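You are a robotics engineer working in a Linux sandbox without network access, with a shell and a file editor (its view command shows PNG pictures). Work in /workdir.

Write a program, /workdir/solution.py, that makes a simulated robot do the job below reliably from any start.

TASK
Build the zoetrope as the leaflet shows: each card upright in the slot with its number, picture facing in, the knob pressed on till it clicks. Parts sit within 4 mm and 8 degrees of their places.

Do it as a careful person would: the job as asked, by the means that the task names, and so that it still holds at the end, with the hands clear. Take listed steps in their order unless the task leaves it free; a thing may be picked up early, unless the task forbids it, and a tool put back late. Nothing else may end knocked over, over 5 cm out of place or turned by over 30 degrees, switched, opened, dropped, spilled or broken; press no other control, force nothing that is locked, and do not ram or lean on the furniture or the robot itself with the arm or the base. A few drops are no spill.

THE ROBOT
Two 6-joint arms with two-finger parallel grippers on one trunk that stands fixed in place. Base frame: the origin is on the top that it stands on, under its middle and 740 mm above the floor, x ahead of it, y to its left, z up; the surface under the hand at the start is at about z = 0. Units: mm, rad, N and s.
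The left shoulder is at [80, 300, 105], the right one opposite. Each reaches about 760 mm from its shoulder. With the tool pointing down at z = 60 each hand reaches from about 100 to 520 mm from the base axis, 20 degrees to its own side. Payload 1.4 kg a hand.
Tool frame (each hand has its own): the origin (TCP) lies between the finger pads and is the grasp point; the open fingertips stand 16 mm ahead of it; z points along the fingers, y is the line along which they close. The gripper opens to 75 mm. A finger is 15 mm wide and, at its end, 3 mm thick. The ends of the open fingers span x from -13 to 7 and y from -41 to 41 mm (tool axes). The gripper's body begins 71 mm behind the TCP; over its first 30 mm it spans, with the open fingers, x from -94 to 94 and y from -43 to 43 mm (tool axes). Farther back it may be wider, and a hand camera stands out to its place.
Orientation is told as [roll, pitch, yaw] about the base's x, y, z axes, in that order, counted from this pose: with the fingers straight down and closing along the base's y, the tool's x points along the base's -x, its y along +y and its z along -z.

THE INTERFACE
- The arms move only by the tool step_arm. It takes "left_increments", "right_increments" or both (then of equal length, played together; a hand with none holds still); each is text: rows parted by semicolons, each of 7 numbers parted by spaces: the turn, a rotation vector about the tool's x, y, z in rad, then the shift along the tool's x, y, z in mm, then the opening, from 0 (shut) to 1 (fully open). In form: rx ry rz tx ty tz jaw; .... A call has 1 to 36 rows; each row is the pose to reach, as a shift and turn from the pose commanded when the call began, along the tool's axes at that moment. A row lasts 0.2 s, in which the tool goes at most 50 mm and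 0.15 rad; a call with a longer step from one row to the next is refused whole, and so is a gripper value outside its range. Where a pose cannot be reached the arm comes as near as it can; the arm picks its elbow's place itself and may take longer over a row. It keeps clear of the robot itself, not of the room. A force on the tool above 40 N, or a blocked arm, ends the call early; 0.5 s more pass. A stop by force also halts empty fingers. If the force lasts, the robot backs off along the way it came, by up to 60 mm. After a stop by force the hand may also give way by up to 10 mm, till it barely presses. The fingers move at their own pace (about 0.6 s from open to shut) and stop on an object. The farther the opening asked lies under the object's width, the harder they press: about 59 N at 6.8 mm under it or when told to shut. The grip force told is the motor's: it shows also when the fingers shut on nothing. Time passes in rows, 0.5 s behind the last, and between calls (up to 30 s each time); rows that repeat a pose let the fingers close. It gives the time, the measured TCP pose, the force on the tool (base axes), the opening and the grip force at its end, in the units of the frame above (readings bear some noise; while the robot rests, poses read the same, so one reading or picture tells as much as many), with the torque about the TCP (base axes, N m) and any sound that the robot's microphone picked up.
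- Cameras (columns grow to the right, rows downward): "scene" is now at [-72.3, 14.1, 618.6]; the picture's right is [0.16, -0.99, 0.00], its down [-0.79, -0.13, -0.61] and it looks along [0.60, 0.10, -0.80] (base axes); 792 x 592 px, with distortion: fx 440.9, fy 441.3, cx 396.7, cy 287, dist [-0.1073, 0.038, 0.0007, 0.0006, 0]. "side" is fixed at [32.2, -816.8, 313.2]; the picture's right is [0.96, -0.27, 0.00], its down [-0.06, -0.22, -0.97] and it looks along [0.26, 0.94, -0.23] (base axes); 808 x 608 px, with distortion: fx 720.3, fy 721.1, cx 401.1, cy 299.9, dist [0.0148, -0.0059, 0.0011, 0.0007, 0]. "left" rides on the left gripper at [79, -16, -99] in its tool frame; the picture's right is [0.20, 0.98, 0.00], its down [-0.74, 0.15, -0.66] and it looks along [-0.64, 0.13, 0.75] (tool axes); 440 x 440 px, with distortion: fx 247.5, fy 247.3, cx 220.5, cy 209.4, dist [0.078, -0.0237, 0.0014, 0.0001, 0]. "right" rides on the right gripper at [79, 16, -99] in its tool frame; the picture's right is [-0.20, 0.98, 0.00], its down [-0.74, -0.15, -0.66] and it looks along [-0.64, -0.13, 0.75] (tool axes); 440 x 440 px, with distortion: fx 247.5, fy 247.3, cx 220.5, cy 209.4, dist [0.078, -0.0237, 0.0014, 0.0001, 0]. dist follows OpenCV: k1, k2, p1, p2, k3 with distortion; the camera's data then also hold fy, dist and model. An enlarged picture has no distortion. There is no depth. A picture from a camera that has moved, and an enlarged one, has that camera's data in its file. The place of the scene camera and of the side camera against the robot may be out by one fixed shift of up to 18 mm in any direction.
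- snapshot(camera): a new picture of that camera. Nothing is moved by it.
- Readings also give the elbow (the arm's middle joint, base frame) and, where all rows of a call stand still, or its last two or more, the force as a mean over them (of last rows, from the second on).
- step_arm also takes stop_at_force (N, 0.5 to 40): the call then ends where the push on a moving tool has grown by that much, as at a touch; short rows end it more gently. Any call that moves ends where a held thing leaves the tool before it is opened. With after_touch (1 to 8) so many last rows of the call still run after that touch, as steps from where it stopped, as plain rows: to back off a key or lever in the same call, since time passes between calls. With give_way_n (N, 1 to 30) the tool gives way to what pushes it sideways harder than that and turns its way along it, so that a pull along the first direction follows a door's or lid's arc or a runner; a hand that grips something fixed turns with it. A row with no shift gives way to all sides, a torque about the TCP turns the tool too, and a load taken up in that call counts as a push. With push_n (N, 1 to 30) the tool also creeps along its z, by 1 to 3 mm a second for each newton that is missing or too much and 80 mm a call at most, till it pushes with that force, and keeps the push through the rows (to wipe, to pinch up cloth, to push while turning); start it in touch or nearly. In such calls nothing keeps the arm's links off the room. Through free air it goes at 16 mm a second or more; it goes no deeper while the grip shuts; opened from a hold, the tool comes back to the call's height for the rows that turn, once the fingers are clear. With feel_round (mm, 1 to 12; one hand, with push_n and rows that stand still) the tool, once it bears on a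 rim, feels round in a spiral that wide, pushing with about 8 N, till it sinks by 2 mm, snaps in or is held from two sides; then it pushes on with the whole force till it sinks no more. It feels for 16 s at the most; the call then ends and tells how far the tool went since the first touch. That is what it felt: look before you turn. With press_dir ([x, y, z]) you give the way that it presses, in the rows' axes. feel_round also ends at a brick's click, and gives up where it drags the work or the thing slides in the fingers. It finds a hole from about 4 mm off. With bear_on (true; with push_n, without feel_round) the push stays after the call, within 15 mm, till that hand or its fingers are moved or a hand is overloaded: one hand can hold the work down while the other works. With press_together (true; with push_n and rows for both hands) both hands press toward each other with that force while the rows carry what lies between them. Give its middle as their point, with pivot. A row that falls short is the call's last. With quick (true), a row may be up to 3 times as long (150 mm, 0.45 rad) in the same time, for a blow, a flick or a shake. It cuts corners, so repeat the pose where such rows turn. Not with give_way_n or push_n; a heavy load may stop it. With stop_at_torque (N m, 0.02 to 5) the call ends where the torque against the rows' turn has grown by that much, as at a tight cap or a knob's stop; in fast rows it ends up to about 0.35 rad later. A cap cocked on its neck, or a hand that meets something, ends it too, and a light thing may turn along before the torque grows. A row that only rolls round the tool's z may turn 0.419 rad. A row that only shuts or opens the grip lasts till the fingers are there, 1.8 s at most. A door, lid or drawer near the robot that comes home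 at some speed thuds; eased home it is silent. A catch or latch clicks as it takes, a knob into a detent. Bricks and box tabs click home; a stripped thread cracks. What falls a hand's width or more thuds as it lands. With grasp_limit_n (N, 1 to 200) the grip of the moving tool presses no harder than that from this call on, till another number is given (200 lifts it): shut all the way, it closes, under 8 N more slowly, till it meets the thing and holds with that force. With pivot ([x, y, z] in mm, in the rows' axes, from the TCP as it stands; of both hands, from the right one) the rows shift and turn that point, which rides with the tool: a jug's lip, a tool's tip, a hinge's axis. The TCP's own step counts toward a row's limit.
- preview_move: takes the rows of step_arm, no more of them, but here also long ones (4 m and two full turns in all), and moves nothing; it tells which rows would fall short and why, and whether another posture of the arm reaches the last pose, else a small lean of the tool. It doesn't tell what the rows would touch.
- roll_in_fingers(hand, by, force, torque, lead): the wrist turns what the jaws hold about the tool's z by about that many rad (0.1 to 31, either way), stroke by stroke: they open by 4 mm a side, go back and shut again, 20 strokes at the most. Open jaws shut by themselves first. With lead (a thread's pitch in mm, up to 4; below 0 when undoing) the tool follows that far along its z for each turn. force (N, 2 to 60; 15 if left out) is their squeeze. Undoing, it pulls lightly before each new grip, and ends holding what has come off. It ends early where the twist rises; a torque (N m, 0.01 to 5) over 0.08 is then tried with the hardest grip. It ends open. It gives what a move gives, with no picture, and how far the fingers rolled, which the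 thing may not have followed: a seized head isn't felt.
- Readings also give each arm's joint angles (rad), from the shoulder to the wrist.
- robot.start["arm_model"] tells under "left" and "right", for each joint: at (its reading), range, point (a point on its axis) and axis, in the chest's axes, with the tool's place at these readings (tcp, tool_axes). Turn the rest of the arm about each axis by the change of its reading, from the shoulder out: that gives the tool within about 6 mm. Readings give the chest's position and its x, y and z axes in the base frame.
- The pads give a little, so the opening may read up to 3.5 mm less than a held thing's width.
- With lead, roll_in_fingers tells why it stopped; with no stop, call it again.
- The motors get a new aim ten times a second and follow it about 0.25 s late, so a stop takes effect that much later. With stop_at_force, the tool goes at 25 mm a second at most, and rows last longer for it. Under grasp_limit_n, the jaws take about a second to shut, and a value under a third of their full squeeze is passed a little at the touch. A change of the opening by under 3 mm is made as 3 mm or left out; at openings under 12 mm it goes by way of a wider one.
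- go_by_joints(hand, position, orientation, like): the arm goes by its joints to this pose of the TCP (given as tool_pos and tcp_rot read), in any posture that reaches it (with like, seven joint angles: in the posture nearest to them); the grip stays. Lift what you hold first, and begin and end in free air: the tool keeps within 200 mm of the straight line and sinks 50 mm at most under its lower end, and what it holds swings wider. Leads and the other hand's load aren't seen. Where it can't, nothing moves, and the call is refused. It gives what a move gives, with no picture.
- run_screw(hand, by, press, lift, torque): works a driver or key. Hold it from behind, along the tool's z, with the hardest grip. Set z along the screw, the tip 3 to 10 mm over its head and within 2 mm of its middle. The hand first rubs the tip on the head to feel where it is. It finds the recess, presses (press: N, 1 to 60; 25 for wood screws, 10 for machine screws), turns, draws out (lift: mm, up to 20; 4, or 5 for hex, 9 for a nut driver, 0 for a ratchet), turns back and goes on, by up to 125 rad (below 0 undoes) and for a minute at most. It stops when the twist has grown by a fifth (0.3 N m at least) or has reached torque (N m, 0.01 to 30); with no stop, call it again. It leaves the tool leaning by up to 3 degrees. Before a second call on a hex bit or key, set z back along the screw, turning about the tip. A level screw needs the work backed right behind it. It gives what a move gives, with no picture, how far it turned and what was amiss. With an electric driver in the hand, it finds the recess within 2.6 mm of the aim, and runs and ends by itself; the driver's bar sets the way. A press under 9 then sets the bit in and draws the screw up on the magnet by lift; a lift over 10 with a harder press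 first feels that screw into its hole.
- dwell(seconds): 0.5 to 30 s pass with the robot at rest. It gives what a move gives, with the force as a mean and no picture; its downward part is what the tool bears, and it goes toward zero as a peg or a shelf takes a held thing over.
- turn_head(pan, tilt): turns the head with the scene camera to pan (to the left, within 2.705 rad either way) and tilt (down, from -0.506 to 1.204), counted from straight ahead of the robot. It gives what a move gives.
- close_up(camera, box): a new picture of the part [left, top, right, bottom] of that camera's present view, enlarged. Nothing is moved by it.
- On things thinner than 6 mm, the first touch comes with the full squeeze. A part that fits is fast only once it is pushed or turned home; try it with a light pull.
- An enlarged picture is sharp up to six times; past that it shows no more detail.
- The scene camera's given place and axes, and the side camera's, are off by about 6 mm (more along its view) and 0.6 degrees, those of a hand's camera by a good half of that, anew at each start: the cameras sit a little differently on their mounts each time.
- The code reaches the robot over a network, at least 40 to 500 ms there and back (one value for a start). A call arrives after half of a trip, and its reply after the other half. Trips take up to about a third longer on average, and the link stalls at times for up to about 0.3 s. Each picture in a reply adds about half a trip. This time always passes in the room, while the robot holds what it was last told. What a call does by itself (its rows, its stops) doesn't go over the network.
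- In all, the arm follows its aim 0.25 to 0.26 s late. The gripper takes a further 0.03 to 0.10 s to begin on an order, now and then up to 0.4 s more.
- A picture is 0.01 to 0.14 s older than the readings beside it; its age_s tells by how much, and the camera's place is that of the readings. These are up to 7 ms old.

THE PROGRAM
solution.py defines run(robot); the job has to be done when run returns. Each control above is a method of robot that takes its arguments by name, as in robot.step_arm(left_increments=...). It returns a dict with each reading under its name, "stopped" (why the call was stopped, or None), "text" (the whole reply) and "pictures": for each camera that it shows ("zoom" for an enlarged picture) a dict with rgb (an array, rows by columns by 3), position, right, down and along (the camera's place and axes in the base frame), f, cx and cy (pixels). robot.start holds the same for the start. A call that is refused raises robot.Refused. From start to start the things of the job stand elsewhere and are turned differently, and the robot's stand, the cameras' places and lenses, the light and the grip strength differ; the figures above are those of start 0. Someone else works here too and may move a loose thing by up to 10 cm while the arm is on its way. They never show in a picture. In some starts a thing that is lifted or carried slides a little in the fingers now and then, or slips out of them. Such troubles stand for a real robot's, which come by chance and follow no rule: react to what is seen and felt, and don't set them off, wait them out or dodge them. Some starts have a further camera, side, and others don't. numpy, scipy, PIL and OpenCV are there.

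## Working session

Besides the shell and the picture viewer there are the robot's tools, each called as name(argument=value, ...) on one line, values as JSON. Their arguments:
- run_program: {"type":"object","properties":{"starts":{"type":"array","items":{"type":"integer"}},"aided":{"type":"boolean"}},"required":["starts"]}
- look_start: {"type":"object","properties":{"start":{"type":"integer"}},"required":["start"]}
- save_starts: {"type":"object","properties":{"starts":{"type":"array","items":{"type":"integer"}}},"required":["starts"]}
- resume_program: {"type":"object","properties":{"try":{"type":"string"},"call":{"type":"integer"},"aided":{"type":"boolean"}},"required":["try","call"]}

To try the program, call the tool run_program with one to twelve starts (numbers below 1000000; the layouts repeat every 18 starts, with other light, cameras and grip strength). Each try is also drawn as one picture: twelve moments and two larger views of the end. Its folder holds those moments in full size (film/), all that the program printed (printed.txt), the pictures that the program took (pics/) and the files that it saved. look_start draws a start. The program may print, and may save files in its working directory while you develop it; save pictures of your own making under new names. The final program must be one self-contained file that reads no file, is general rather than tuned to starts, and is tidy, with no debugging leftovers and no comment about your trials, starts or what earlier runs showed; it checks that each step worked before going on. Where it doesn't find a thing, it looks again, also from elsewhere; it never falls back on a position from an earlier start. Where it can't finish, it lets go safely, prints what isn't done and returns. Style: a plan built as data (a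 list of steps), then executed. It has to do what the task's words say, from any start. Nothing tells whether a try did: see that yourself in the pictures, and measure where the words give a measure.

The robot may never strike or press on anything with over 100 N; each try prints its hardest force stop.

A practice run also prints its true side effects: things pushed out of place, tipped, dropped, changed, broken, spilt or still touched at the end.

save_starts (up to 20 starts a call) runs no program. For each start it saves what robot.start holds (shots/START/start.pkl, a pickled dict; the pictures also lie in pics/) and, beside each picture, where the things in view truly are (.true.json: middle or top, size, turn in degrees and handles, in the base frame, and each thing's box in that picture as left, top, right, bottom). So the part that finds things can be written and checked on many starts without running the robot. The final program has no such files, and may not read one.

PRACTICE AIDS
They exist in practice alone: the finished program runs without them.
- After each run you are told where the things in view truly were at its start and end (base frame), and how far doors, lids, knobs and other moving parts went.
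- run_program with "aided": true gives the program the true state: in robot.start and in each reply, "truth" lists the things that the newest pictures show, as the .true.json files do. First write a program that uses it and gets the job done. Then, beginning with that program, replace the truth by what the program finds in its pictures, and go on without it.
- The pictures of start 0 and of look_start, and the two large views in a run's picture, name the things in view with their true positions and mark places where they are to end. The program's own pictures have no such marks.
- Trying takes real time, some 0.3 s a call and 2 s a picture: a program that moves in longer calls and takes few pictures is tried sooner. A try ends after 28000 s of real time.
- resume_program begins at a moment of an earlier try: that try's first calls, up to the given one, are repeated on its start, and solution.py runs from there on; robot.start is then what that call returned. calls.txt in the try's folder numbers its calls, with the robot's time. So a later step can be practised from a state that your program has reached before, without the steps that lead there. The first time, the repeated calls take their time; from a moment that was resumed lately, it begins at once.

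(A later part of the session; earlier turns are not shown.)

```bash
cd /workdir && ls && wc -l src/* && cat build.sh && cat src/a_kin.py src/b_view.py src/c_fit.py
```

```text
build.sh
devlog.py
ed.py
final.py
lg.sh
mont.py
off.py
pics
runs
shots
solution.py
src
start0
t1.py
t10.py
t11.py
t12.py
t13.py
t14.py
t15.py
t16.py
t17.py
t2.py
t3.py
t4.py
t5.py
t6.py
t7.py
t8.py
t9.py
v
x1.py
x2.py
x3.py
x4.py
x5.py
x6.py
xlib.py
  148 src/a_kin.py
  240 src/b_view.py
  107 src/c_fit.py
  230 src/d_kit.py
  120 src/e_belief.py
  227 src/f_rig.py
  111 src/g_eyes.py
  245 src/g_find.py
  154 src/h_plan.py
  389 src/i_job.py
 1971 total
#!/bin/bash
# usage: build.sh [python line appended]
cd /workdir; cat src/a_kin.py src/b_view.py src/c_fit.py src/d_kit.py src/e_belief.py src/f_rig.py src/g_eyes.py src/g_find.py src/h_plan.py src/i_job.py > final.py
if [ "$1" = final ]; then cp final.py solution.py; else (cat final.py devlog.py; echo "$1") > solution.py; fi
python3 -c "exec(open('final.py').read())"
import math
from contextlib import suppress
from dataclasses import dataclass
from functools import cached_property, lru_cache
from itertools import chain, product

import numpy as np
import cv2
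from scipy.optimize import linear_sum_assignment
from scipy.spatial import ConvexHull, cKDTree
from scipy.spatial.transform import Rotation

EX, EY, EZ = np.eye(3)
DOWN = np.diag([-1.0, 1.0, -1.0])


# ---------------------------------------------------------------- geometry

def rot(v):
    return cv2.Rodrigues(np.asarray(v, float))[0]


def rotvec(R):
    return Rotation.from_matrix(R).as_rotvec()


def frame(R=None, p=(0, 0, 0)):
    T = np.eye(4)
    if R is not None:
        T[:3, :3] = R
    T[:3, 3] = p
    return T


def inv(T):
    return frame(T[:3, :3].T, -T[:3, :3].T @ T[:3, 3])


def apply(T, X):
    return np.asarray(X, float) @ T[:3, :3].T + T[:3, 3]


def norm(v):
    return float(np.linalg.norm(v))


def unit(v):
    return np.asarray(v, float) / max(norm(v), 1e-12)


def wrap(a, period=2 * math.pi):
    return (a + period / 2) % period - period / 2


def pointing(a, b):
    """A frame at a whose z points to b."""
    z = unit(np.subtract(b, a))
    x = unit(np.cross(EY if abs(z[1]) < 0.9 else EX, z))
    return frame(np.array([x, np.cross(z, x), z]).T, a)


def spun(angle):
    return frame(rot(EZ * angle))


def raised(T, height):
    return frame(None, EZ * height) @ T


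def blend(A, B, share):
    step = inv(A) @ B
    return A @ frame(rot(rotvec(step[:3, :3]) * share), step[:3, 3] * share)


def bearing(v):
    return math.atan2(v[1], v[0])


def tilt(T):
    return math.acos(max(-1.0, min(1.0, T[2, 2])))


def tool_axes(heading, lean):
    """Fingers down, closing across the heading, then leaned to point along it."""
    return rot(EZ * heading) @ rot(-EY * lean) @ DOWN


# ---------------------------------------------------------------- arm kinematics

FOOT = {"left": np.array([60.0, 300.0, 105.0]), "right": np.array([60.0, -300.0, 105.0])}
SHOULDER, UPPER, FORE, FORE_BEND, WRIST = 20.0, 264.0, math.hypot(245, 60), math.atan2(60, 245), 74.0
WRIST_TO_TCP = np.array([44.0, 0.0, 166.25])
Q_LOW = np.array([-2.58, -1.535, 0.035, -1.535, -1.535, -2.059])
Q_HIGH = np.array([2.58, 2.059, 3.054, 1.535, 1.535, 2.059])
STIFFNESS = np.array([80, 80, 80, 10, 10, 10]) * 1000.0     # N mm a radian
LATENESS = np.array([0, 0, 0, 0.47, 0.47, 0.47])            # rows by which the wrist trails the rest


def joints_of(side, reading):
    s = 1 if side == "left" else -1
    q = reading[side + "_joint angles"]
    return np.array([-s * q[0], q[1], q[3], q[4], s * (q[5] - math.pi / 2), s * q[6]])


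def links(side, q):
    """Shoulder, elbow, the two wrist points, and the tool's frame."""
    turn = rot(EZ * q[0])
    fore = q[1] + q[2] - FORE_BEND
    shoulder = FOOT[side] + turn[:, 0] * SHOULDER
    elbow = shoulder + turn @ [UPPER * math.sin(q[1]), 0, UPPER * math.cos(q[1])]
    wrist = elbow + turn @ [FORE * math.sin(fore), 0, FORE * math.cos(fore)]
    pitched = turn @ rot(EY * (q[1] + q[2] + q[3] - math.pi))
    cross = wrist - pitched[:, 2] * WRIST
    R = pitched @ rot(EX * q[4]) @ rot(EZ * q[5]) @ DOWN
    return shoulder, elbow, wrist, cross, frame(R, cross + R @ WRIST_TO_TCP)


def forward(side, q):
    return links(side, q)[4]


def inverse(side, T):
    """Joint angles for a tool frame (limits not checked), or None beyond the arm's length."""
    R = T[:3, :3]
    w = T[:3, 3] - R @ WRIST_TO_TCP - FOOT[side]
    turn = math.atan2(w[1], w[0])
    M = rot(-EZ * turn) @ R @ DOWN
    pitch, swing, roll = math.atan2(M[0, 2], M[2, 2]), -math.asin(max(-1, min(1, M[1, 2]))), math.atan2(M[1, 0], M[1, 1])
    r = math.hypot(w[0], w[1]) - SHOULDER + WRIST * math.sin(pitch)
    z = w[2] + WRIST * math.cos(pitch)
    c = (r * r + z * z - UPPER ** 2 - FORE ** 2) / (2 * UPPER * FORE)
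    if abs(c) >= 1:
        return None
    bend = math.acos(c)
    q1 = math.atan2(r, z) - math.atan2(FORE * math.sin(bend), UPPER + FORE * c)
    q2 = bend + FORE_BEND
    return np.array([turn, q1, q2, wrap(pitch + math.pi - q1 - q2), swing, roll])


def give(side, q, point, force):
    """How far beyond q the joints have to aim for a point of the tool to push with a force."""
    here = apply(forward(side, q), point)
    return np.array([(apply(forward(side, q + 1e-4 * axis), point) - here) @ force for axis in np.eye(6)]) / 1e-4 / STIFFNESS


def pose_of(side, reading):
    R = Rotation.from_euler("xyz", reading[side + "_tcp_rot"]).as_matrix() @ DOWN
    return frame(R, reading[side + "_tool_pos"])


# ---------------------------------------------------------------- pictures

# An edge's cue is the mix of red, green and blue that is higher inside the edge than outside it.
NONE, ANY, DARK, RED, GOLD, WHITE, BUFF = range(7)
CUES = {DARK: (-0.4, -0.4, -0.2), RED: (0.8, -1.2, 0.0), GOLD: (0.6, 0.0, -1.1), WHITE: (-0.5, 0.0, 1.3), BUFF: (0.75, 0.75, -1.5)}


class View:
    """A picture as a pinhole camera would take it."""

    def __init__(self, picture, camera):
        self.camera = camera
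        self.f = np.array([picture["f"], picture.get("fy", picture["f"])], float)
        self.c = np.array([picture["cx"], picture["cy"]], float)
        self.rgb = np.ascontiguousarray(picture["rgb"], np.uint8)
        if picture.get("dist") is not None:
            self.rgb = cv2.undistort(self.rgb, lens_of(picture)[0], lens_of(picture)[1])
        self.size = np.array(self.rgb.shape[1::-1])
        self.blurs = {}
        grain = self.blurred(0.8)[::3, ::3] - self.blurred(1.6)[::3, ::3]
        self.grain = 1.5 * float(np.median(np.abs(grain)))

    def blurred(self, sigma):
        if sigma not in self.blurs:
            self.blurs[sigma] = cv2.GaussianBlur(self.rgb.astype(np.float32), (0, 0), sigma)
        return self.blurs[sigma]

    def pixels(self, Y):
        return Y[..., :2] / np.maximum(Y[..., 2:], 1.0) * self.f + self.c

    def rays(self, uv):
        xy = (np.asarray(uv, float) - self.c) / self.f
        return np.concatenate([xy, np.ones(xy.shape[:-1] + (1,))], -1)

    def shows(self, uv, border=3):
        return ((uv >= border) & (uv <= self.size - 1 - border)).all(-1)


def lens_of(picture):
    K = np.array([[picture["f"], 0, picture["cx"]], [0, picture.get("fy", picture["f"]), picture["cy"]], [0, 0, 1.0]])
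    return K, np.array(picture["dist"], float) if picture.get("dist") is not None else np.zeros(5)


def camera_frame(picture):
    axes = np.array([picture["right"], picture["down"], picture["along"]], float).T
    return frame(Rotation.from_matrix(axes).as_matrix(), picture["position"])


def sample(image, uv):
    uv = np.asarray(uv, np.float32)
    grid = uv.reshape(-1, uv.shape[-2], 2)
    out = cv2.remap(image, grid, None, cv2.INTER_LINEAR, borderMode=cv2.BORDER_REPLICATE)
    return out.reshape(uv.shape[:-1] + image.shape[2:])


def dots(a, b):
    return (a * b).sum(-1)


# ---------------------------------------------------------------- shapes

class Solid:
    """A convex lump, for what hides what and for clearances."""

    def __init__(self, corners):
        self.corners = np.asarray(corners, float)
        self.planes = np.unique(ConvexHull(self.corners).equations.round(5), axis=0)
        self.middle = (self.corners.min(0) + self.corners.max(0)) / 2
        self.radius = np.linalg.norm(self.corners - self.middle, axis=1).max()

    def distance(self, X):
        return (X @ self.planes[:, :3].T + self.planes[:, 3]).max(-1)

    def hides(self, X, eye, grow):
        way = eye - X
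        t = np.clip(dots(self.middle - X, way) / dots(way, way), 0, 1)
        near = np.linalg.norm(X + t[:, None] * way - self.middle, axis=1) < self.radius + max(grow, 0)
        if near.any():
            out = X[near] @ self.planes[:, :3].T + self.planes[:, 3] - grow
            rate = way[near] @ self.planes[:, :3].T + 1e-9
            t = -out / rate
            near[near] = np.where(rate < 0, t, 0).max(1).clip(0) < np.where(rate > 0, t, 1).min(1).clip(None, 1)
        return near


def block(xs, ys, zs):
    return np.array([(x, y, z) for x in xs for y in ys for z in zs], float)


def circle(r, z, n=16, phase=0.0):
    a = phase + np.arange(n) * 2 * math.pi / n
    return np.stack([r * np.cos(a), r * np.sin(a), np.full(n, float(z))], 1)


def rod(a, b, r, rings=2):
    return apply(pointing(a, b), np.vstack([circle(r, z, 8) for z in np.linspace(0, math.dist(a, b), rings)]))


class Shape:
    """Points on a part's edges. Each has two faces, and cues for when the first, the second or both show."""

    def __init__(self, pitch):
        self.pitch, self.rows, self.flanks, self.solids = pitch, np.zeros((0, 15)), [], []
        self.pattern = None

    @cached_property
    def cloud(self):
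        """Points that stand for the part in clearances and in framing pictures."""
        points = np.vstack([solid.corners for solid in self.solids] + [self.rows[:, :3]])
        return points[np.unique(np.floor(points / 4), axis=0, return_index=True)[1]]

    @cached_property
    def middle(self):
        return (self.cloud.min(0) + self.cloud.max(0)) / 2

    @cached_property
    def radius(self):
        return float(np.linalg.norm(self.cloud - self.middle, axis=1).max())

    def add(self, *columns):
        n = len(columns[0])
        self.rows = np.vstack([self.rows, np.hstack([np.broadcast_to(c, (n, 3)) for c in columns])])

    def spread(self, length):
        n = max(1, round(length / self.pitch))
        return ((np.arange(n) + 0.5) / n)[:, None]

    def line(self, a, b, face1, face2, cues, R=np.eye(3)):
        a, b = R @ a, R @ b
        self.add(a + (b - a) * self.spread(norm(b - a)), unit(b - a), R @ unit(face1), R @ unit(face2), cues)

    def painted(self, a, b, face, cue):
        """A border between colours on a flat face; the cue's inside lies left of the way from a to b."""
        out = 0.01 * unit(np.cross(np.subtract(b, a), face))
        self.line(a, b, face - out, face + out, (NONE, NONE, cue))

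    def rim(self, r, z, face1, face2, cues):
        """A circular edge; its faces are given as (outward, upward)."""
        out = circle(1, 0, max(12, round(2 * math.pi * r / self.pitch)))
        faces = [out * unit(f)[0] + EZ * unit(f)[1] for f in (face1, face2)]
        self.add(out * r + EZ * z, np.cross(EZ, out), *faces, cues)

    def turned(self, profile, cue, creases=(), skip=()):
        """A convex body of revolution from (radius, height) pairs, bottom to top."""
        faces = [(0, -1)] + [(b[1] - a[1], a[0] - b[0]) for a, b in zip(profile, profile[1:])] + [(0, 1)]
        for k, (r, z) in enumerate(profile):
            if k not in skip:
                self.rim(r, z, faces[k], faces[k + 1], (cue, cue, ANY if k in creases else NONE))
        self.flanks += [(*a, *b, cue) for a, b in zip(profile, profile[1:]) if math.dist(a, b) > 2]
        self.solids.append(Solid(np.vstack([circle(r, z) for r, z in profile])))

    def outline(self, eye):
        """Points, tangents, outward directions and cues of the edges that face an eye."""
        P, D, A, B, C = np.split(self.rows, 5, axis=1)
        sight = (eye - P) / np.linalg.norm(eye - P, axis=1, keepdims=True)
        a, b = dots(A, sight) > 0, dots(B, sight) > 0
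        parts = [(P, D, np.where((a & b)[:, None], B - A, A + B), np.select([a & b, a, b], [C[:, 2], C[:, 0], C[:, 1]]))]
        for r0, z0, r1, z1, cue in self.flanks:
            c = (r0 + (r1 - r0) * (eye[2] - z0) / (z1 - z0)) / max(math.hypot(*eye[:2]), 1e-6)
            for s in (-1, 1) if abs(c) < 1 else ():
                out = circle(1, 0, 1, math.atan2(eye[1], eye[0]) + s * math.acos(c))[0]
                way = out * (r1 - r0) + EZ * (z1 - z0)
                X = out * r0 + EZ * z0 + way * self.spread(norm(way))
                parts.append((X, X * 0 + unit(way), X * 0 + out * (z1 - z0) + EZ * (r0 - r1), np.full(len(X), cue)))
        P, D, O, C = (np.concatenate(column) for column in zip(*parts))
        keep = C != NONE
        for solid in self.solids:
            keep &= ~solid.hides(P, eye, -0.3)
        return P[keep], D[keep], O[keep], C[keep].astype(int)


# ---------------------------------------------------------------- matching edges

def image_edges(view, M, P, D, O):
    """Edge points of a part at M in the camera's frame: their places there, pixels and outward normals."""
    Y = apply(M, P)
    uv = view.pixels(Y)
    along = view.pixels(Y + 0.1 * D @ M[:3, :3].T) - uv
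    n = along[:, ::-1] * (1, -1) / (np.linalg.norm(along, axis=1, keepdims=True) + 1e-9)
    return Y, uv, n * np.where(dots(n, view.pixels(Y + 0.1 * O @ M[:3, :3].T) - uv) < 0, -1, 1)[:, None]


def cue_steps(fall, cues):
    """How strongly colour differences (inside less outside) show each edge's cue."""
    out = np.linalg.norm(fall, axis=-1) * 0.6
    for cue in set(cues.tolist()) - {ANY}:
        out[cues == cue] = fall[cues == cue] @ np.array(CUES[cue], np.float32)
    return out


def find_edges(view, uv, n, cues, doubt):
    """Offset along each normal to the likeliest edge within a few `doubt` pixels, and its clearness (0..1)."""
    reach = int(2.5 * doubt + 3)
    s = np.arange(-reach - 1, reach + 2, dtype=float)
    line = uv[:, None] + n[:, None] * s[:, None]
    side = (n[:, ::-1] * (1.5, -1.5))[:, None]
    left, mid, right = (sample(view.blurred(0.8), line + k * side) for k in (-1, 0, 1))
    colour = (left + mid + right) / 3
    fall = colour[:, :-2] - colour[:, 2:]
    step = cue_steps(fall, cues)
    square = dots(fall, fall)
    aslant = dots(left - right, left - right)[:, 1:-1]
    floor = 2.0 + 4.0 * view.grain + 0.02 * colour[:, 1:-1].mean(-1)
    clear = step.clip(0) ** 2 / (step ** 2 + floor ** 2) * square / (square + aslant + 1e-6)
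    peak = np.zeros(step.shape, bool)
    peak[:, 1:-1] = (step[:, 1:-1] >= step[:, :-2]) & (step[:, 1:-1] > step[:, 2:])
    worth = peak * clear * step.clip(0) ** 0.3 * np.exp(-0.5 * (s[1:-1] / (1.5 * doubt + 0.5)) ** 2)
    i, k = np.arange(len(uv)), worth.argmax(1).clip(1, step.shape[1] - 2)
    a, b, c = step[i, k - 1], step[i, k], step[i, k + 1]
    return s[k + 1] + np.clip(0.5 * (a - c) / np.minimum(a - 2 * b + c, -1e-6), -0.5, 0.5), clear[i, k] * peak[i, k]


def likely_shifts(view, uv, n, cues, spread, slack, count):
    """Picture shifts, within the 2 x 2 covariance `spread`, that lay an outline on edges to about `slack` pixels."""
    every = max(1, len(uv) // 160)
    uv, n, cues = uv[::every], n[::every], cues[::every]
    reach = np.minimum(3.5 * np.sqrt(np.diag(spread)), view.size * 0.7)
    cell = max(1.0, slack, reach.max() / 45)
    small = cv2.resize(view.blurred(0.8), None, fx=1 / cell, fy=1 / cell, interpolation=cv2.INTER_AREA)
    small = cv2.GaussianBlur(small, (0, 0), 0.7)
    gx, gy = cv2.Sobel(small, -1, 1, 0) / -4, cv2.Sobel(small, -1, 0, 1) / -4
    rx, ry = np.ceil(reach / cell).astype(int) + 1
    total = np.zeros((2 * ry + 1, 2 * rx + 1), np.float32)
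    at = np.round((uv + 0.5) / cell - 0.5).astype(int)
    for cue in set(cues.tolist()):
        mix = np.array(CUES.get(cue, (0.3, 0.3, 0.4)), np.float32)
        g = np.stack([gx @ mix, gy @ mix], -1)
        g /= np.sqrt(dots(g, g) + (5 + 3 * view.grain) ** 2)[..., None]
        g = np.pad(g, ((2 * ry, 2 * ry), (2 * rx, 2 * rx), (0, 0)))
        for (x, y), normal in zip(at[cues == cue] + (rx, ry), n[cues == cue].astype(np.float32)):
            patch = g[max(y, 0):y + 2 * ry + 1, max(x, 0):x + 2 * rx + 1]
            if min(x, y) >= 0 and patch.shape[:2] == total.shape:
                agree = patch @ normal
                total += (np.abs(agree) if cue == ANY else agree.clip(0)) ** 3
    shifts = np.stack(np.meshgrid(np.arange(-rx, rx + 1), np.arange(-ry, ry + 1)), -1) * cell
    total *= np.exp(-0.02 * dots(shifts @ np.linalg.inv(spread + np.eye(2)), shifts))
    peaks = (total == cv2.dilate(total, np.ones((5, 5)))) & (total >= 0.7 * total.max())
    return shifts[peaks][np.argsort(-total[peaks])[:count]], cell


def twisted(step):
    return frame(rot(step[:3]), step[3:])


def adjoint(T):
    """Carries a small motion (turn, shift) from a frame's own axes to its parent's."""
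    R, A = T[:3, :3], np.zeros((6, 6))
    A[:3, :3] = A[3:, 3:] = R
    A[3:, :3] = np.cross(T[:3, 3], R.T).T
    return A


def pixel_rates(view, M, P):
    """How the pixels of a part's points move with a small motion of the part in its own frame."""
    Y = apply(M, P)
    g = np.zeros((len(P), 2, 3))
    g[:, 0, 0], g[:, 1, 1] = view.f[0] / Y[:, 2], view.f[1] / Y[:, 2]
    g[:, :, 2] = -view.f * Y[:, :2] / Y[:, 2:] ** 2
    g = g @ M[:3, :3]
    return np.concatenate([np.cross(P[:, None], g), g], -1)


@dataclass
class Match:
    """What one picture tells of a part's pose M in the camera's frame, as a correction to the expected pose."""
    M: np.ndarray
    step: np.ndarray
    information: np.ndarray
    pull: np.ndarray
    score: float            # the share of the outline that lies on edges
    closure: float          # the same, with each side of the outline counting alike and a missing one dearly
    count: int
    surprise: float

    @property
    def merit(self):
        return self.score - 0.003 * self.surprise


def settle_outline(view, M, cov, outline, step, doubt):
    """Draws an outline onto the picture's edges from a first guess."""
    prior = np.linalg.inv(cov + 1e-10 * np.eye(6))
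    doubts = [max(1.0, doubt * 0.62 ** k) for k in range(int(math.log(max(doubt, 1)) / 0.478) + 4)]
    for k, doubt in enumerate(doubts):
        now = M @ twisted(step)
        if k in (0, len(doubts) - 3):
            edges = outline(now)
        Y, uv, n = image_edges(view, now, *edges[:3])
        seen = view.shows(uv) & (Y[:, 2] > 30)
        if seen.sum() < 8:
            return None
        offset, clear = find_edges(view, uv[seen], n[seen], edges[3][seen], doubt)
        J = np.einsum("ni,nij->nj", n[seen], pixel_rates(view, now, edges[0][seen]))
        J = np.hstack([J[:, :3] @ rot(-step[:3] / 2), J[:, 3:] @ rot(-step[:3])])
        noise = np.hypot(0.4, 0.12 * view.f[0] / Y[seen, 2])
        wanted = offset + J @ step
        for _ in range(4):
            miss = wanted - J @ step
            weight = clear / (1 + (miss / (0.8 * doubt + noise)) ** 2) ** 2
            weight = weight / noise ** 2 * min(1, 40 / seen.sum()) / doubt
            information, pull = J.T @ (J * weight[:, None]), J.T @ (weight * wanted)
            step = np.linalg.solve(information + prior, pull)
    hit = clear * (np.abs(wanted - J @ step) < 0.5 + 1.5 * noise)
    sides = np.maximum(n[seen] @ circle(1, 0, 8)[:, :2].T, 0) ** 8
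    closure = np.exp(np.average(np.log(hit @ sides / (sides.sum(0) + 1e-9) + 0.1), weights=np.minimum(sides.sum(0), 3))) - 0.1
    return Match(M @ twisted(step), step, information, pull, hit.mean(), closure, len(hit), step @ prior @ step)


def match_outline(view, M, cov, outline, tries=3):
    """Finds a part expected at M, give or take `cov`; `outline` gives its visible edges for a pose."""
    P, D, O, cues = outline(M)
    if len(P) < 8:
        return None
    Y, uv, n = image_edges(view, M, P, D, O)
    near = view.shows(uv, -40) & (Y[:, 2] > 30)
    if near.sum() < 8:
        return None
    rates = pixel_rates(view, M, P[near])
    mean = rates.mean(0)
    spread = mean @ cov @ mean.T
    gain = cov @ mean.T @ np.linalg.inv(spread + 0.25 * np.eye(2))
    J = np.einsum("ni,nij->nj", n[near], rates)
    slack = math.sqrt(max(np.mean(dots(J @ (cov - gain @ mean @ cov), J)), 0))
    shifts, cell = likely_shifts(view, uv[near], n[near], cues[near], spread, min(slack, 0.04 * np.ptp(uv[near], axis=0).max()), tries)
    found = [settle_outline(view, M, cov, outline, gain @ shift, max(1.5, cell, slack)) for shift in shifts]
    return max(filter(None, found), key=lambda m: m.merit, default=None)


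def pattern_turn(view, M, pattern, visible):
    """The turn about its axis that lays a red part's pattern on the picture, and how well it fits then (0..1)."""
    X, pale = pattern
    uv = view.pixels(apply(M, X))
    seen = view.shows(uv) & visible(M, X.reshape(-1, 3)).reshape(pale.shape)
    if seen.mean() < 0.2:
        return 0.0, 0.0
    rgb = sample(view.blurred(0.8), uv) + 4
    shade = rgb[..., 1] / (rgb[..., 0] + rgb[..., 1])
    shade = (shade - shade[seen].mean()) * seen

    def slide(a, b):
        return np.fft.irfft(np.fft.rfft(a) * np.fft.rfft(b).conj()).sum(0)

    spread = slide(seen, pale ** 2) - slide(seen, pale) ** 2 / seen.sum()
    fit = slide(shade, pale) / np.sqrt((shade ** 2).sum() * np.maximum(spread, 0.3 * spread.max()) + 1e-9)
    return wrap(2 * math.pi * fit.argmax() / len(fit)), float(fit.max())
```

```bash
cd /workdir && cat src/d_kit.py src/e_belief.py
```

```text
# ---------------------------------------------------------------- the kit (mm; each part's origin is the middle of its foot)

BOARD_HALF, BOARD_THICK = np.array([160.0, 400.0]), 10.0
SPINDLE_TIP = 140.2
SLOT_ANGLE, SLOT_RADIUS, SLOT_FLOOR, DISC_TOP, NUMBER_RADIUS = math.pi / 6, 68.1, 3.2, 13.4, 55.0
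CARD_HEIGHT = 62.0
NUMBERS = range(1, 13)
CARDS = [f"card {n}" for n in NUMBERS]
STACK = ["collar", "disc", "sleeve", "ring", "washer", "knob"]

# Outlines of the digits 0 to 9, as (x, y) pairs of letters on a grid from a to z.
DIGITS = (
    "lziyfveqejfeibkaoarctevivputtwpz lvovqrqipgnelekfjkjs",
    "pzkzeverkukeeeeavavepe",
    "iyfwesjslunvpupropfgedeavavekelguovquvtxqz",
    "lzhxesislvnvpupqopkpklpkqiqgoemekfihehfcibpatcvfvjrnuquusyoz",
    "oznydjdfofoasasfwfwjtjtz osojij",
    "fzeljllmomqkqhpfnekfihehfdiblaqbudvgvktpqrmrkqkvuvuz",
    "lzixfuepejfgiclaoarbudvgvkunrqnqjpjsmvouqtuurypz lmomqkqgofmejhjk",
    "vzezevqvjhianapkvv",
    "lzhyfverhnekegeehboasbvevksnuqvutwry llolqkqgoelejgjj mvovptpqnplpkrku",
    "ozlzhxfveseohkmjqkpgnelejgfggckanarcufvjvqtvsx mvouqsponmkojqku",
)


def numeral(n, height):
    """Closed outlines of a number around the origin, with the ink on their left."""
    text = str(n)
    return [((np.array(list(loop.encode())).reshape(-1, 2) - 109.5) / 25 + (0.77 * (k - (len(text) - 1) / 2), 0)) * height
            for k, digit in enumerate(text) for loop in DIGITS[int(digit)].split()]


def inked(loops, xy):
    """How much of each point (x, y) closed outlines cover, 0 to 1."""
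    sheet = np.zeros((800, 800), np.uint8)
    cv2.fillPoly(sheet, [np.round(loop * 5 + 400).astype(np.int32) for loop in loops], 255)
    return sample(cv2.GaussianBlur(sheet, (0, 0), 2.5), xy * 5 + 400) / np.float32(255)


def slot_frame(n):
    """Where card n stands in the disc. A card's picture faces along its -x."""
    return spun(math.pi / 2 - SLOT_ANGLE * (n - 1)) @ frame(None, (SLOT_RADIUS, 0, SLOT_FLOOR))


def dial():
    return [loop + slot_frame(n)[:2, 0] * NUMBER_RADIUS for n in NUMBERS for loop in numeral(n, 11 if n < 10 else 9)]


def bored(shape, r, z):
    shape.rim(r, z, (0, 1), (-1, 0), (ANY, NONE, ANY))
    return shape


def bush_shape(cue, r, height, bore, crease=3):
    shape = Shape(1.0)
    shape.turned([(r - 0.6, 0), (r, 0.6), (r, height - 0.6), (r - 0.6, height)], cue, creases=(crease,))
    return bored(shape, bore, height)


def knob_shape():
    shape = Shape(1.0)
    shape.turned([(6.95, 0), (6.95, 12.15)], DARK, skip=(1,))
    shape.turned([(11.55, 12.15), (12.5, 20.9), (8.96, 25)], ANY)
    return shape


def stand_shape():
    shape = Shape(2.5)
    shape.turned([(54.8, 0), (54.8, 6.6), (53.85, 8), (10.9, 16.2)], DARK, skip=(3,))
    shape.turned([(11.3, 16.2), (11.3, 22)], ANY, skip=(0, 1))
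    shape.turned([(3, z) for z in np.linspace(22, 122, 11)], ANY, skip=range(11))
    shape.pitch = 1.0
    shape.turned([(3, 122), (3, 137.1), (1.1, SPINDLE_TIP)], ANY, skip=(0,))
    return shape


def band(shape, inner, outer, low, high, pieces):
    half = math.tan(math.pi / pieces)
    piece = np.array([(r, s * r * half, z) for r in (inner, outer) for s in (-1, 1) for z in (low, high)])
    shape.solids += [Solid(apply(spun(2 * math.pi * k / pieces), piece)) for k in range(pieces)]


def ring_shape():
    shape = Shape(2.5)
    shape.rim(77.35, 0, (0, -1), (1, 0), (RED, RED, NONE))
    shape.rim(77.35, 9, (1, 0), (0, 1), (RED, RED, NONE))
    shape.rim(63.9, 9, (0, 1), (-1, 0), (RED, NONE, NONE))
    shape.turned([(12.75, 5.4), (12.75, 23.2), (11.95, 24)], RED, creases=(2,), skip=(0,))
    band(shape, 64, 76.6, 0, 9, 18)
    for k in range(3):
        turn = rot(EZ * math.radians(30 + 120 * k))
        shape.solids.append(Solid(block((12, 64), (-2.87, 2.87), (5.4, 8.75)) @ turn.T))
        for s in (-1, 1):
            shape.line((16, 2.87 * s, 8.75), (58, 2.87 * s, 8.75), EZ, EY * s, (RED, NONE, NONE), turn)
    X = np.array([circle(r, 7.5, 360) for r in range(24, 54, 3)])
    spoke = block((0, 70), (-3.2, 3.2), (0,))[[0, 1, 3, 2]]
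    shape.pattern = X, 1 - inked([apply(spun(math.radians(a)), spoke)[:, :2] for a in (30, 150, 270)], X[..., :2])
    return bored(shape, 3.2, 24)


def disc_shape():
    shape = Shape(3.0)
    shape.turned([(77.4, 0), (77.4, 4)], RED)
    shape.turned([(13.95, SLOT_FLOOR), (13.95, 33), (12.95, 34)], ANY, creases=(2,), skip=(0,))
    band(shape, 46, 74, SLOT_FLOOR, DISC_TOP, 12)
    for k in range(12):
        for x, y, face in ((74, 18, EX), (46, 11, -EX), (64.85, 14, (1, 0, 0.6)), (71.5, 14, (-1, 0, 0.6))):
            shape.line((x, -y, DISC_TOP), (x, y, DISC_TOP), EZ, face, (RED, NONE, RED), rot(EZ * k * SLOT_ANGLE))
    for loop in dial():
        for a, b in zip(loop, np.roll(loop, 1, 0)):
            if math.dist(a, b) > 1.5:
                shape.painted((*a, DISC_TOP + 0.2), (*b, DISC_TOP + 0.2), EZ, RED)
    X = np.array([circle(r, DISC_TOP, 360) for r in range(48, 63)])
    shape.pattern = X, inked(dial(), X[..., :2])
    return bored(shape, 3.2, 34)


def card_shape():
    shape, water = Shape(1.5), 20.8
    for s, cues in ((-1, (WHITE, DARK, WHITE)), (1, (DARK, DARK, NONE))):
        shape.line((1.5 * s, -16, CARD_HEIGHT), (1.5 * s, 16, CARD_HEIGHT), EX * s, EZ, cues)
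        shape.line((1.5 * s, -16, 0), (1.5 * s, 16, 0), EX * s, -EZ, (ANY, ANY, NONE))
        for t in (-1, 1):
            shape.line((1.5 * s, 16 * t, water), (1.5 * s, 16 * t, CARD_HEIGHT), EX * s, EY * t, cues)
            shape.line((1.5 * s, 16 * t, 0), (1.5 * s, 16 * t, water), EX * s, EY * t, (ANY, ANY, NONE))
        shape.painted((-1.5, 12 * s - 3.5, water), (-1.5, 12 * s + 3.5, water), -EX, DARK)
    shape.pitch = 0.6
    for t, s in product((-1, 1), repeat=2):
        z = CARD_HEIGHT * (s > 0)
        shape.line((-0.9, 16 * t, z), (0.9, 16 * t, z), EY * t, EZ * s, (DARK, DARK, NONE))
    shape.solids.append(Solid(block((-1.5, 1.5), (-16, 16), (0, CARD_HEIGHT))))
    return shape


def board_shape():
    """The board that the kit lies on; its origin is the middle of its top."""
    shape = Shape(4.0)
    for k in range(4):
        x, y = BOARD_HALF[::-1] if k % 2 else BOARD_HALF
        shape.line((x, -y, 0), (x, y, 0), EZ, EX, (BUFF, NONE, NONE), rot(EZ * k * math.pi / 2))
        shape.line((x, -y, -BOARD_THICK), (x, y, -BOARD_THICK), EX, -EZ, (BUFF, NONE, NONE), rot(EZ * k * math.pi / 2))
    shape.solids.append(Solid(block(*np.outer(BOARD_HALF, (-1, 1)), (-BOARD_THICK, 0))))
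    return shape


def plain_shape(*lumps):
    shape = Shape(1.0)
    shape.solids = [Solid(corners) for corners in lumps]
    return shape


# Bounds on a colour, as logarithms against the table's: brightness, red over green, green over blue.
BOARD_TONE = np.array([0.13, 0.07, 0.2])
BLACKISH = ((-9, -0.75), (-0.22, 0.24), (-0.3, 0.45))
REDDISH = ((-9, 0), (0.62, 9), (-0.3, 0.6))
GOLDEN = ((-1.5, 9), (-0.12, 0.48), (0.42, 9))
BROWNISH = ((-9, -0.5), (0.2, 0.8), (0.02, 0.65))
WHITISH = ((-0.3, 9), (-0.15, 0.15), (-0.15, 0.16))
BLUISH = ((-2.2, 0.1), (-9, -0.17), (-0.6, 0.3))


@dataclass(frozen=True)
class Part:
    shape: Shape
    colour: tuple
    patch: float            # width of its coloured patch, seen from above
    width: float            # across the grip
    grip: float             # height of the grip over the foot
    height: float
    seat: float = 0.0       # height of the foot over the stand's, once built in
    reversible: bool = False
    recess: float = 0.0     # height of the bore's mouth over the foot
    weight: float = 0.1
    period: float = 2 * math.pi


PARTS = {
    "stand": Part(stand_shape(), BLACKISH, 100, 6, 0, SPINDLE_TIP),
    "collar": Part(bush_shape(GOLD, 11.85, 12, 3.5), GOLDEN, 22, 23.8, 9, 12, seat=26, reversible=True, weight=0.3),
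    "disc": Part(disc_shape(), REDDISH, 140, 28, 22, 34, seat=38, weight=1.5),
    "sleeve": Part(bush_shape(DARK, 8.92, 32.8, 3.2), BLACKISH, 22, 18, 19, 32.8, seat=72, reversible=True),
    "ring": Part(ring_shape(), REDDISH, 150, 25.6, 19.5, 24, seat=98.5, recess=5.4, weight=0.6, period=2 * math.pi / 3),
    "washer": Part(bush_shape(ANY, 9.92, 7.8, 3.3, 2), WHITISH, 18, 20, 5.5, 7.8, seat=122.5, reversible=True),
    "knob": Part(knob_shape(), BROWNISH, 24, 25, 19.5, 25, seat=130.5),
    **dict.fromkeys(CARDS, Part(card_shape(), BLUISH, 22, 3, 51, CARD_HEIGHT)),
}
BOARD = board_shape()
HOLDER = plain_shape(block((-6, 6), (-13, 0, 13), (0, 10)))
PEG = plain_shape(rod((0, 0, 0), (0, 0, 9), 2.5))
PEG_PLACES = ((-110, 175, 0), (-110, 110, 0), (-125, 45, 0), (100, 350, 0))
LEAFLET = plain_shape([(175 + 0.56 * z + x, y, z - 10) for x in (0, 4) for y in range(-230, 231, 20) for z in range(0, 281, 20)])
ARM_BASE = plain_shape(block((-45, 0, 45), (-100, -50, 0, 50, 100), (0, 8)), rod((0, 0, 0), (0, 0, 135), 50, 7))
MAST = plain_shape(rod((0, 0, 0), (0, 0, 15), 55), rod((0, 0, 0), (-75, 0, 450), 30, 20))


# ---------------------------------------------------------------- the hands (tool frame)

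SIDES = {"left": 1, "right": -1}
FULL_OPENING = 75.0
PAD = np.array([-0.5, 0.0, 11.5])
LINKS = [plain_shape(rod((0, 0, -30), (0, 0, length + 30), r, 9)) for length, r in ((UPPER, 42), (FORE, 55), (WRIST, 42))]


def other(side):
    return "left" if side == "right" else "right"


@lru_cache(maxsize=200)
def hand_shape(width):
    shape = plain_shape(block((-105, -50, 5), (-43, 0, 43), (-95, -62)), rod((-44, 0, -95), (-44, 0, -190), 33, 3))
    levels = ((17.2, -6.7, 2.8), (-10, -30.4, 7.7), (-35, -54, 18.1), (-62, -97, 35))
    for s in (-1, 1):
        def at(x, y, z):
            return np.array([x, s * (width / 2 + y), z])
        cues = (DARK, DARK, NONE)
        shape.line(at(4.43, -0.2, 16.68), at(-5.71, -0.2, 16.68), -s * EY, EZ, cues)
        shape.line(at(-6.71, -0.2, 16.68), at(-39.2, 1.18, -20), -s * EY, (-1, 0, 1), cues)
        shape.line(at(5.43, 3.2, 15), at(5.43, 7.65, -9.8), EX, (0, s, 0.2), cues)
        shape.line(at(5.43, 7.65, -9.8), at(5.43, 18.1, -35), EX, (0, s, 0.5), cues)
        shape.line(at(5.43, -0.2, 15), at(5.43, 1.18, -20), EX, -s * EY, cues)
        for pair in zip(levels, levels[1:]):
            shape.solids.append(Solid([at(x, y, z) for z, back, thick in pair for x in (back, 5.43) for y in (0.6 - 0.04 * z, thick)]))
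    return shape


def camera_shape(side):
    y = -17 * SIDES[side]
    return plain_shape(block((72, 104), (y - 13, y + 13), (-131, -99)), rod((87, y, -125), (-17, 0, -135), 8, 5))


# ---------------------------------------------------------------- what is known of where things are

def doubt_of(turn, shift):
    """A pose's covariance from the deviations of its turn (rad) and shift (mm), each one number or three."""
    return np.diag(np.concatenate([np.broadcast_to(turn, 3), np.broadcast_to(shift, 3)]).astype(float) ** 2)


class Belief:
    """A tree of frames with one joint covariance of their errors (a Kalman filter).

    An arm is the chain foot, joints (with unknown offsets), wrist, hand. The hand's own link stands for play, and is
    forgotten as the arm moves.
    """
    PLAY, DRIFT = doubt_of(0.004, 0.7), doubt_of(0.007, 2.5)

    def __init__(self):
        self.parent, self.place, self.rows, self.shape = {}, {}, {}, {}
        self.joints, self.offsets = {}, {}
        self.P = np.zeros((0, 0))

    def put(self, name, parent, T, doubt=doubt_of(0, 0), shape=None):
        if name not in self.rows:
            self.rows[name] = slice(len(self.P), len(self.P) + 6)
            self.P = np.pad(self.P, (0, 6))
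        self.P[self.rows[name]] = self.P[:, self.rows[name]] = 0
        self.parent[name], self.place[name] = parent, T
        self.loosen(name, doubt)
        if shape:
            self.shape[name] = shape

    def put_arm(self, side, q, mount):
        self.joints[side], self.offsets[side] = q, np.zeros(6)
        self.put(side + " foot", None, frame(None, FOOT[side]), doubt_of(0.008, 3))
        self.put(side + " joints", side + " foot", None, doubt_of(0.02, 0.03))
        self.put(side + " wrist", side + " joints", frame(), doubt_of(0.03, 6))
        self.put(side, side + " wrist", frame(), self.PLAY)
        self.put(side + " camera", side, mount, doubt_of(0.005, (2.5, 2.5, 4.5)))

    def loosen(self, name, doubt):
        self.P[self.rows[name], self.rows[name]] += doubt

    def shift(self, name, move, doubt=0):
        """Moves a frame along its own axes."""
        rows, A = self.rows[name], adjoint(inv(move))
        self.place[name] = self.place[name] @ move
        self.P[rows] = A @ self.P[rows]
        self.P[:, rows] = self.P[:, rows] @ A.T
        self.loosen(name, doubt)

    def moved(self, side, q):
        way, self.joints[side] = norm(q - self.joints[side]), q
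        kept = math.exp(-way / 0.12)
        self.P[self.rows[side]] *= kept
        self.P[:, self.rows[side]] *= kept
        self.place[side] = blend(frame(), self.place[side], kept)
        self.loosen(side, self.PLAY * (1 - kept ** 2))
        self.loosen(side + " wrist", self.DRIFT * min(way, 1.5) * min(3 * way, 1))

    def link(self, name):
        if self.place[name] is not None:
            return self.place[name]
        side = name.split()[0]
        return frame(None, -FOOT[side]) @ forward(side, self.joints[side] + self.offsets[side])

    def at(self, name):
        return frame() if name is None else self.at(self.parent[name]) @ self.link(name)

    def rates(self, name):
        """How a frame moves, in its own axes, with each error of the state."""
        if name is None:
            return np.zeros((6, len(self.P)))
        J, own = adjoint(inv(self.link(name))) @ self.rates(self.parent[name]), np.eye(6)
        if self.place[name] is None:
            side = name.split()[0]
            q = self.joints[side] + self.offsets[side]
            steps = [inv(forward(side, q)) @ forward(side, q + 1e-5 * axis) for axis in own]
            own = np.array([[S[2, 1], S[0, 2], S[1, 0], *S[:3, 3]] for S in steps]).T / 1e-5
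        J[:, self.rows[name]] += own
        return J

    def between(self, base, name):
        T = inv(self.at(base)) @ self.at(name)
        return T, self.rates(name) - adjoint(inv(T)) @ self.rates(base)

    def deviation(self, base, name):
        """How far (mm) a frame's origin may well be from where it is thought to be against another."""
        J = self.between(base, name)[1][3:]
        return math.sqrt(max(np.linalg.eigvalsh(J @ self.P @ J.T)[-1], 0))

    def attach(self, name, parent):
        self.place[name], J = self.between(parent, name)
        self.parent[name] = parent
        self.P[self.rows[name]] = J @ self.P
        self.P[:, self.rows[name]] = self.P @ J.T

    def learn(self, J, information, pull, noise):
        gain = self.P @ J.T @ np.linalg.inv(np.eye(6) + information @ (J @ self.P @ J.T + noise))
        self.P = self.P - gain @ information @ (J @ self.P)
        self.P = (self.P + self.P.T) / 2
        change = gain @ pull
        for name, rows in self.rows.items():
            if self.place[name] is None:
                self.offsets[name.split()[0]] += change[rows]
            else:
                self.place[name] = self.place[name] @ twisted(change[rows])

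    def assume(self, base, name, T, doubt):
        """Takes it that a frame lies at T in another, give or take `doubt`."""
        now, J = self.between(base, name)
        step = inv(now) @ T
        information = np.linalg.inv(doubt)
        self.learn(J, information, information @ np.concatenate([rotvec(step[:3, :3]), step[:3, 3]]), 0)

    def joints_for(self, side, T):
        """The joint readings at which a hand truly is at T, or None."""
        tool = self.place[side + " wrist"] @ self.place[side]
        q = inverse(side, frame(None, FOOT[side]) @ inv(self.place[side + " foot"]) @ T @ inv(tool))
        return None if q is None else q - self.offsets[side]
```

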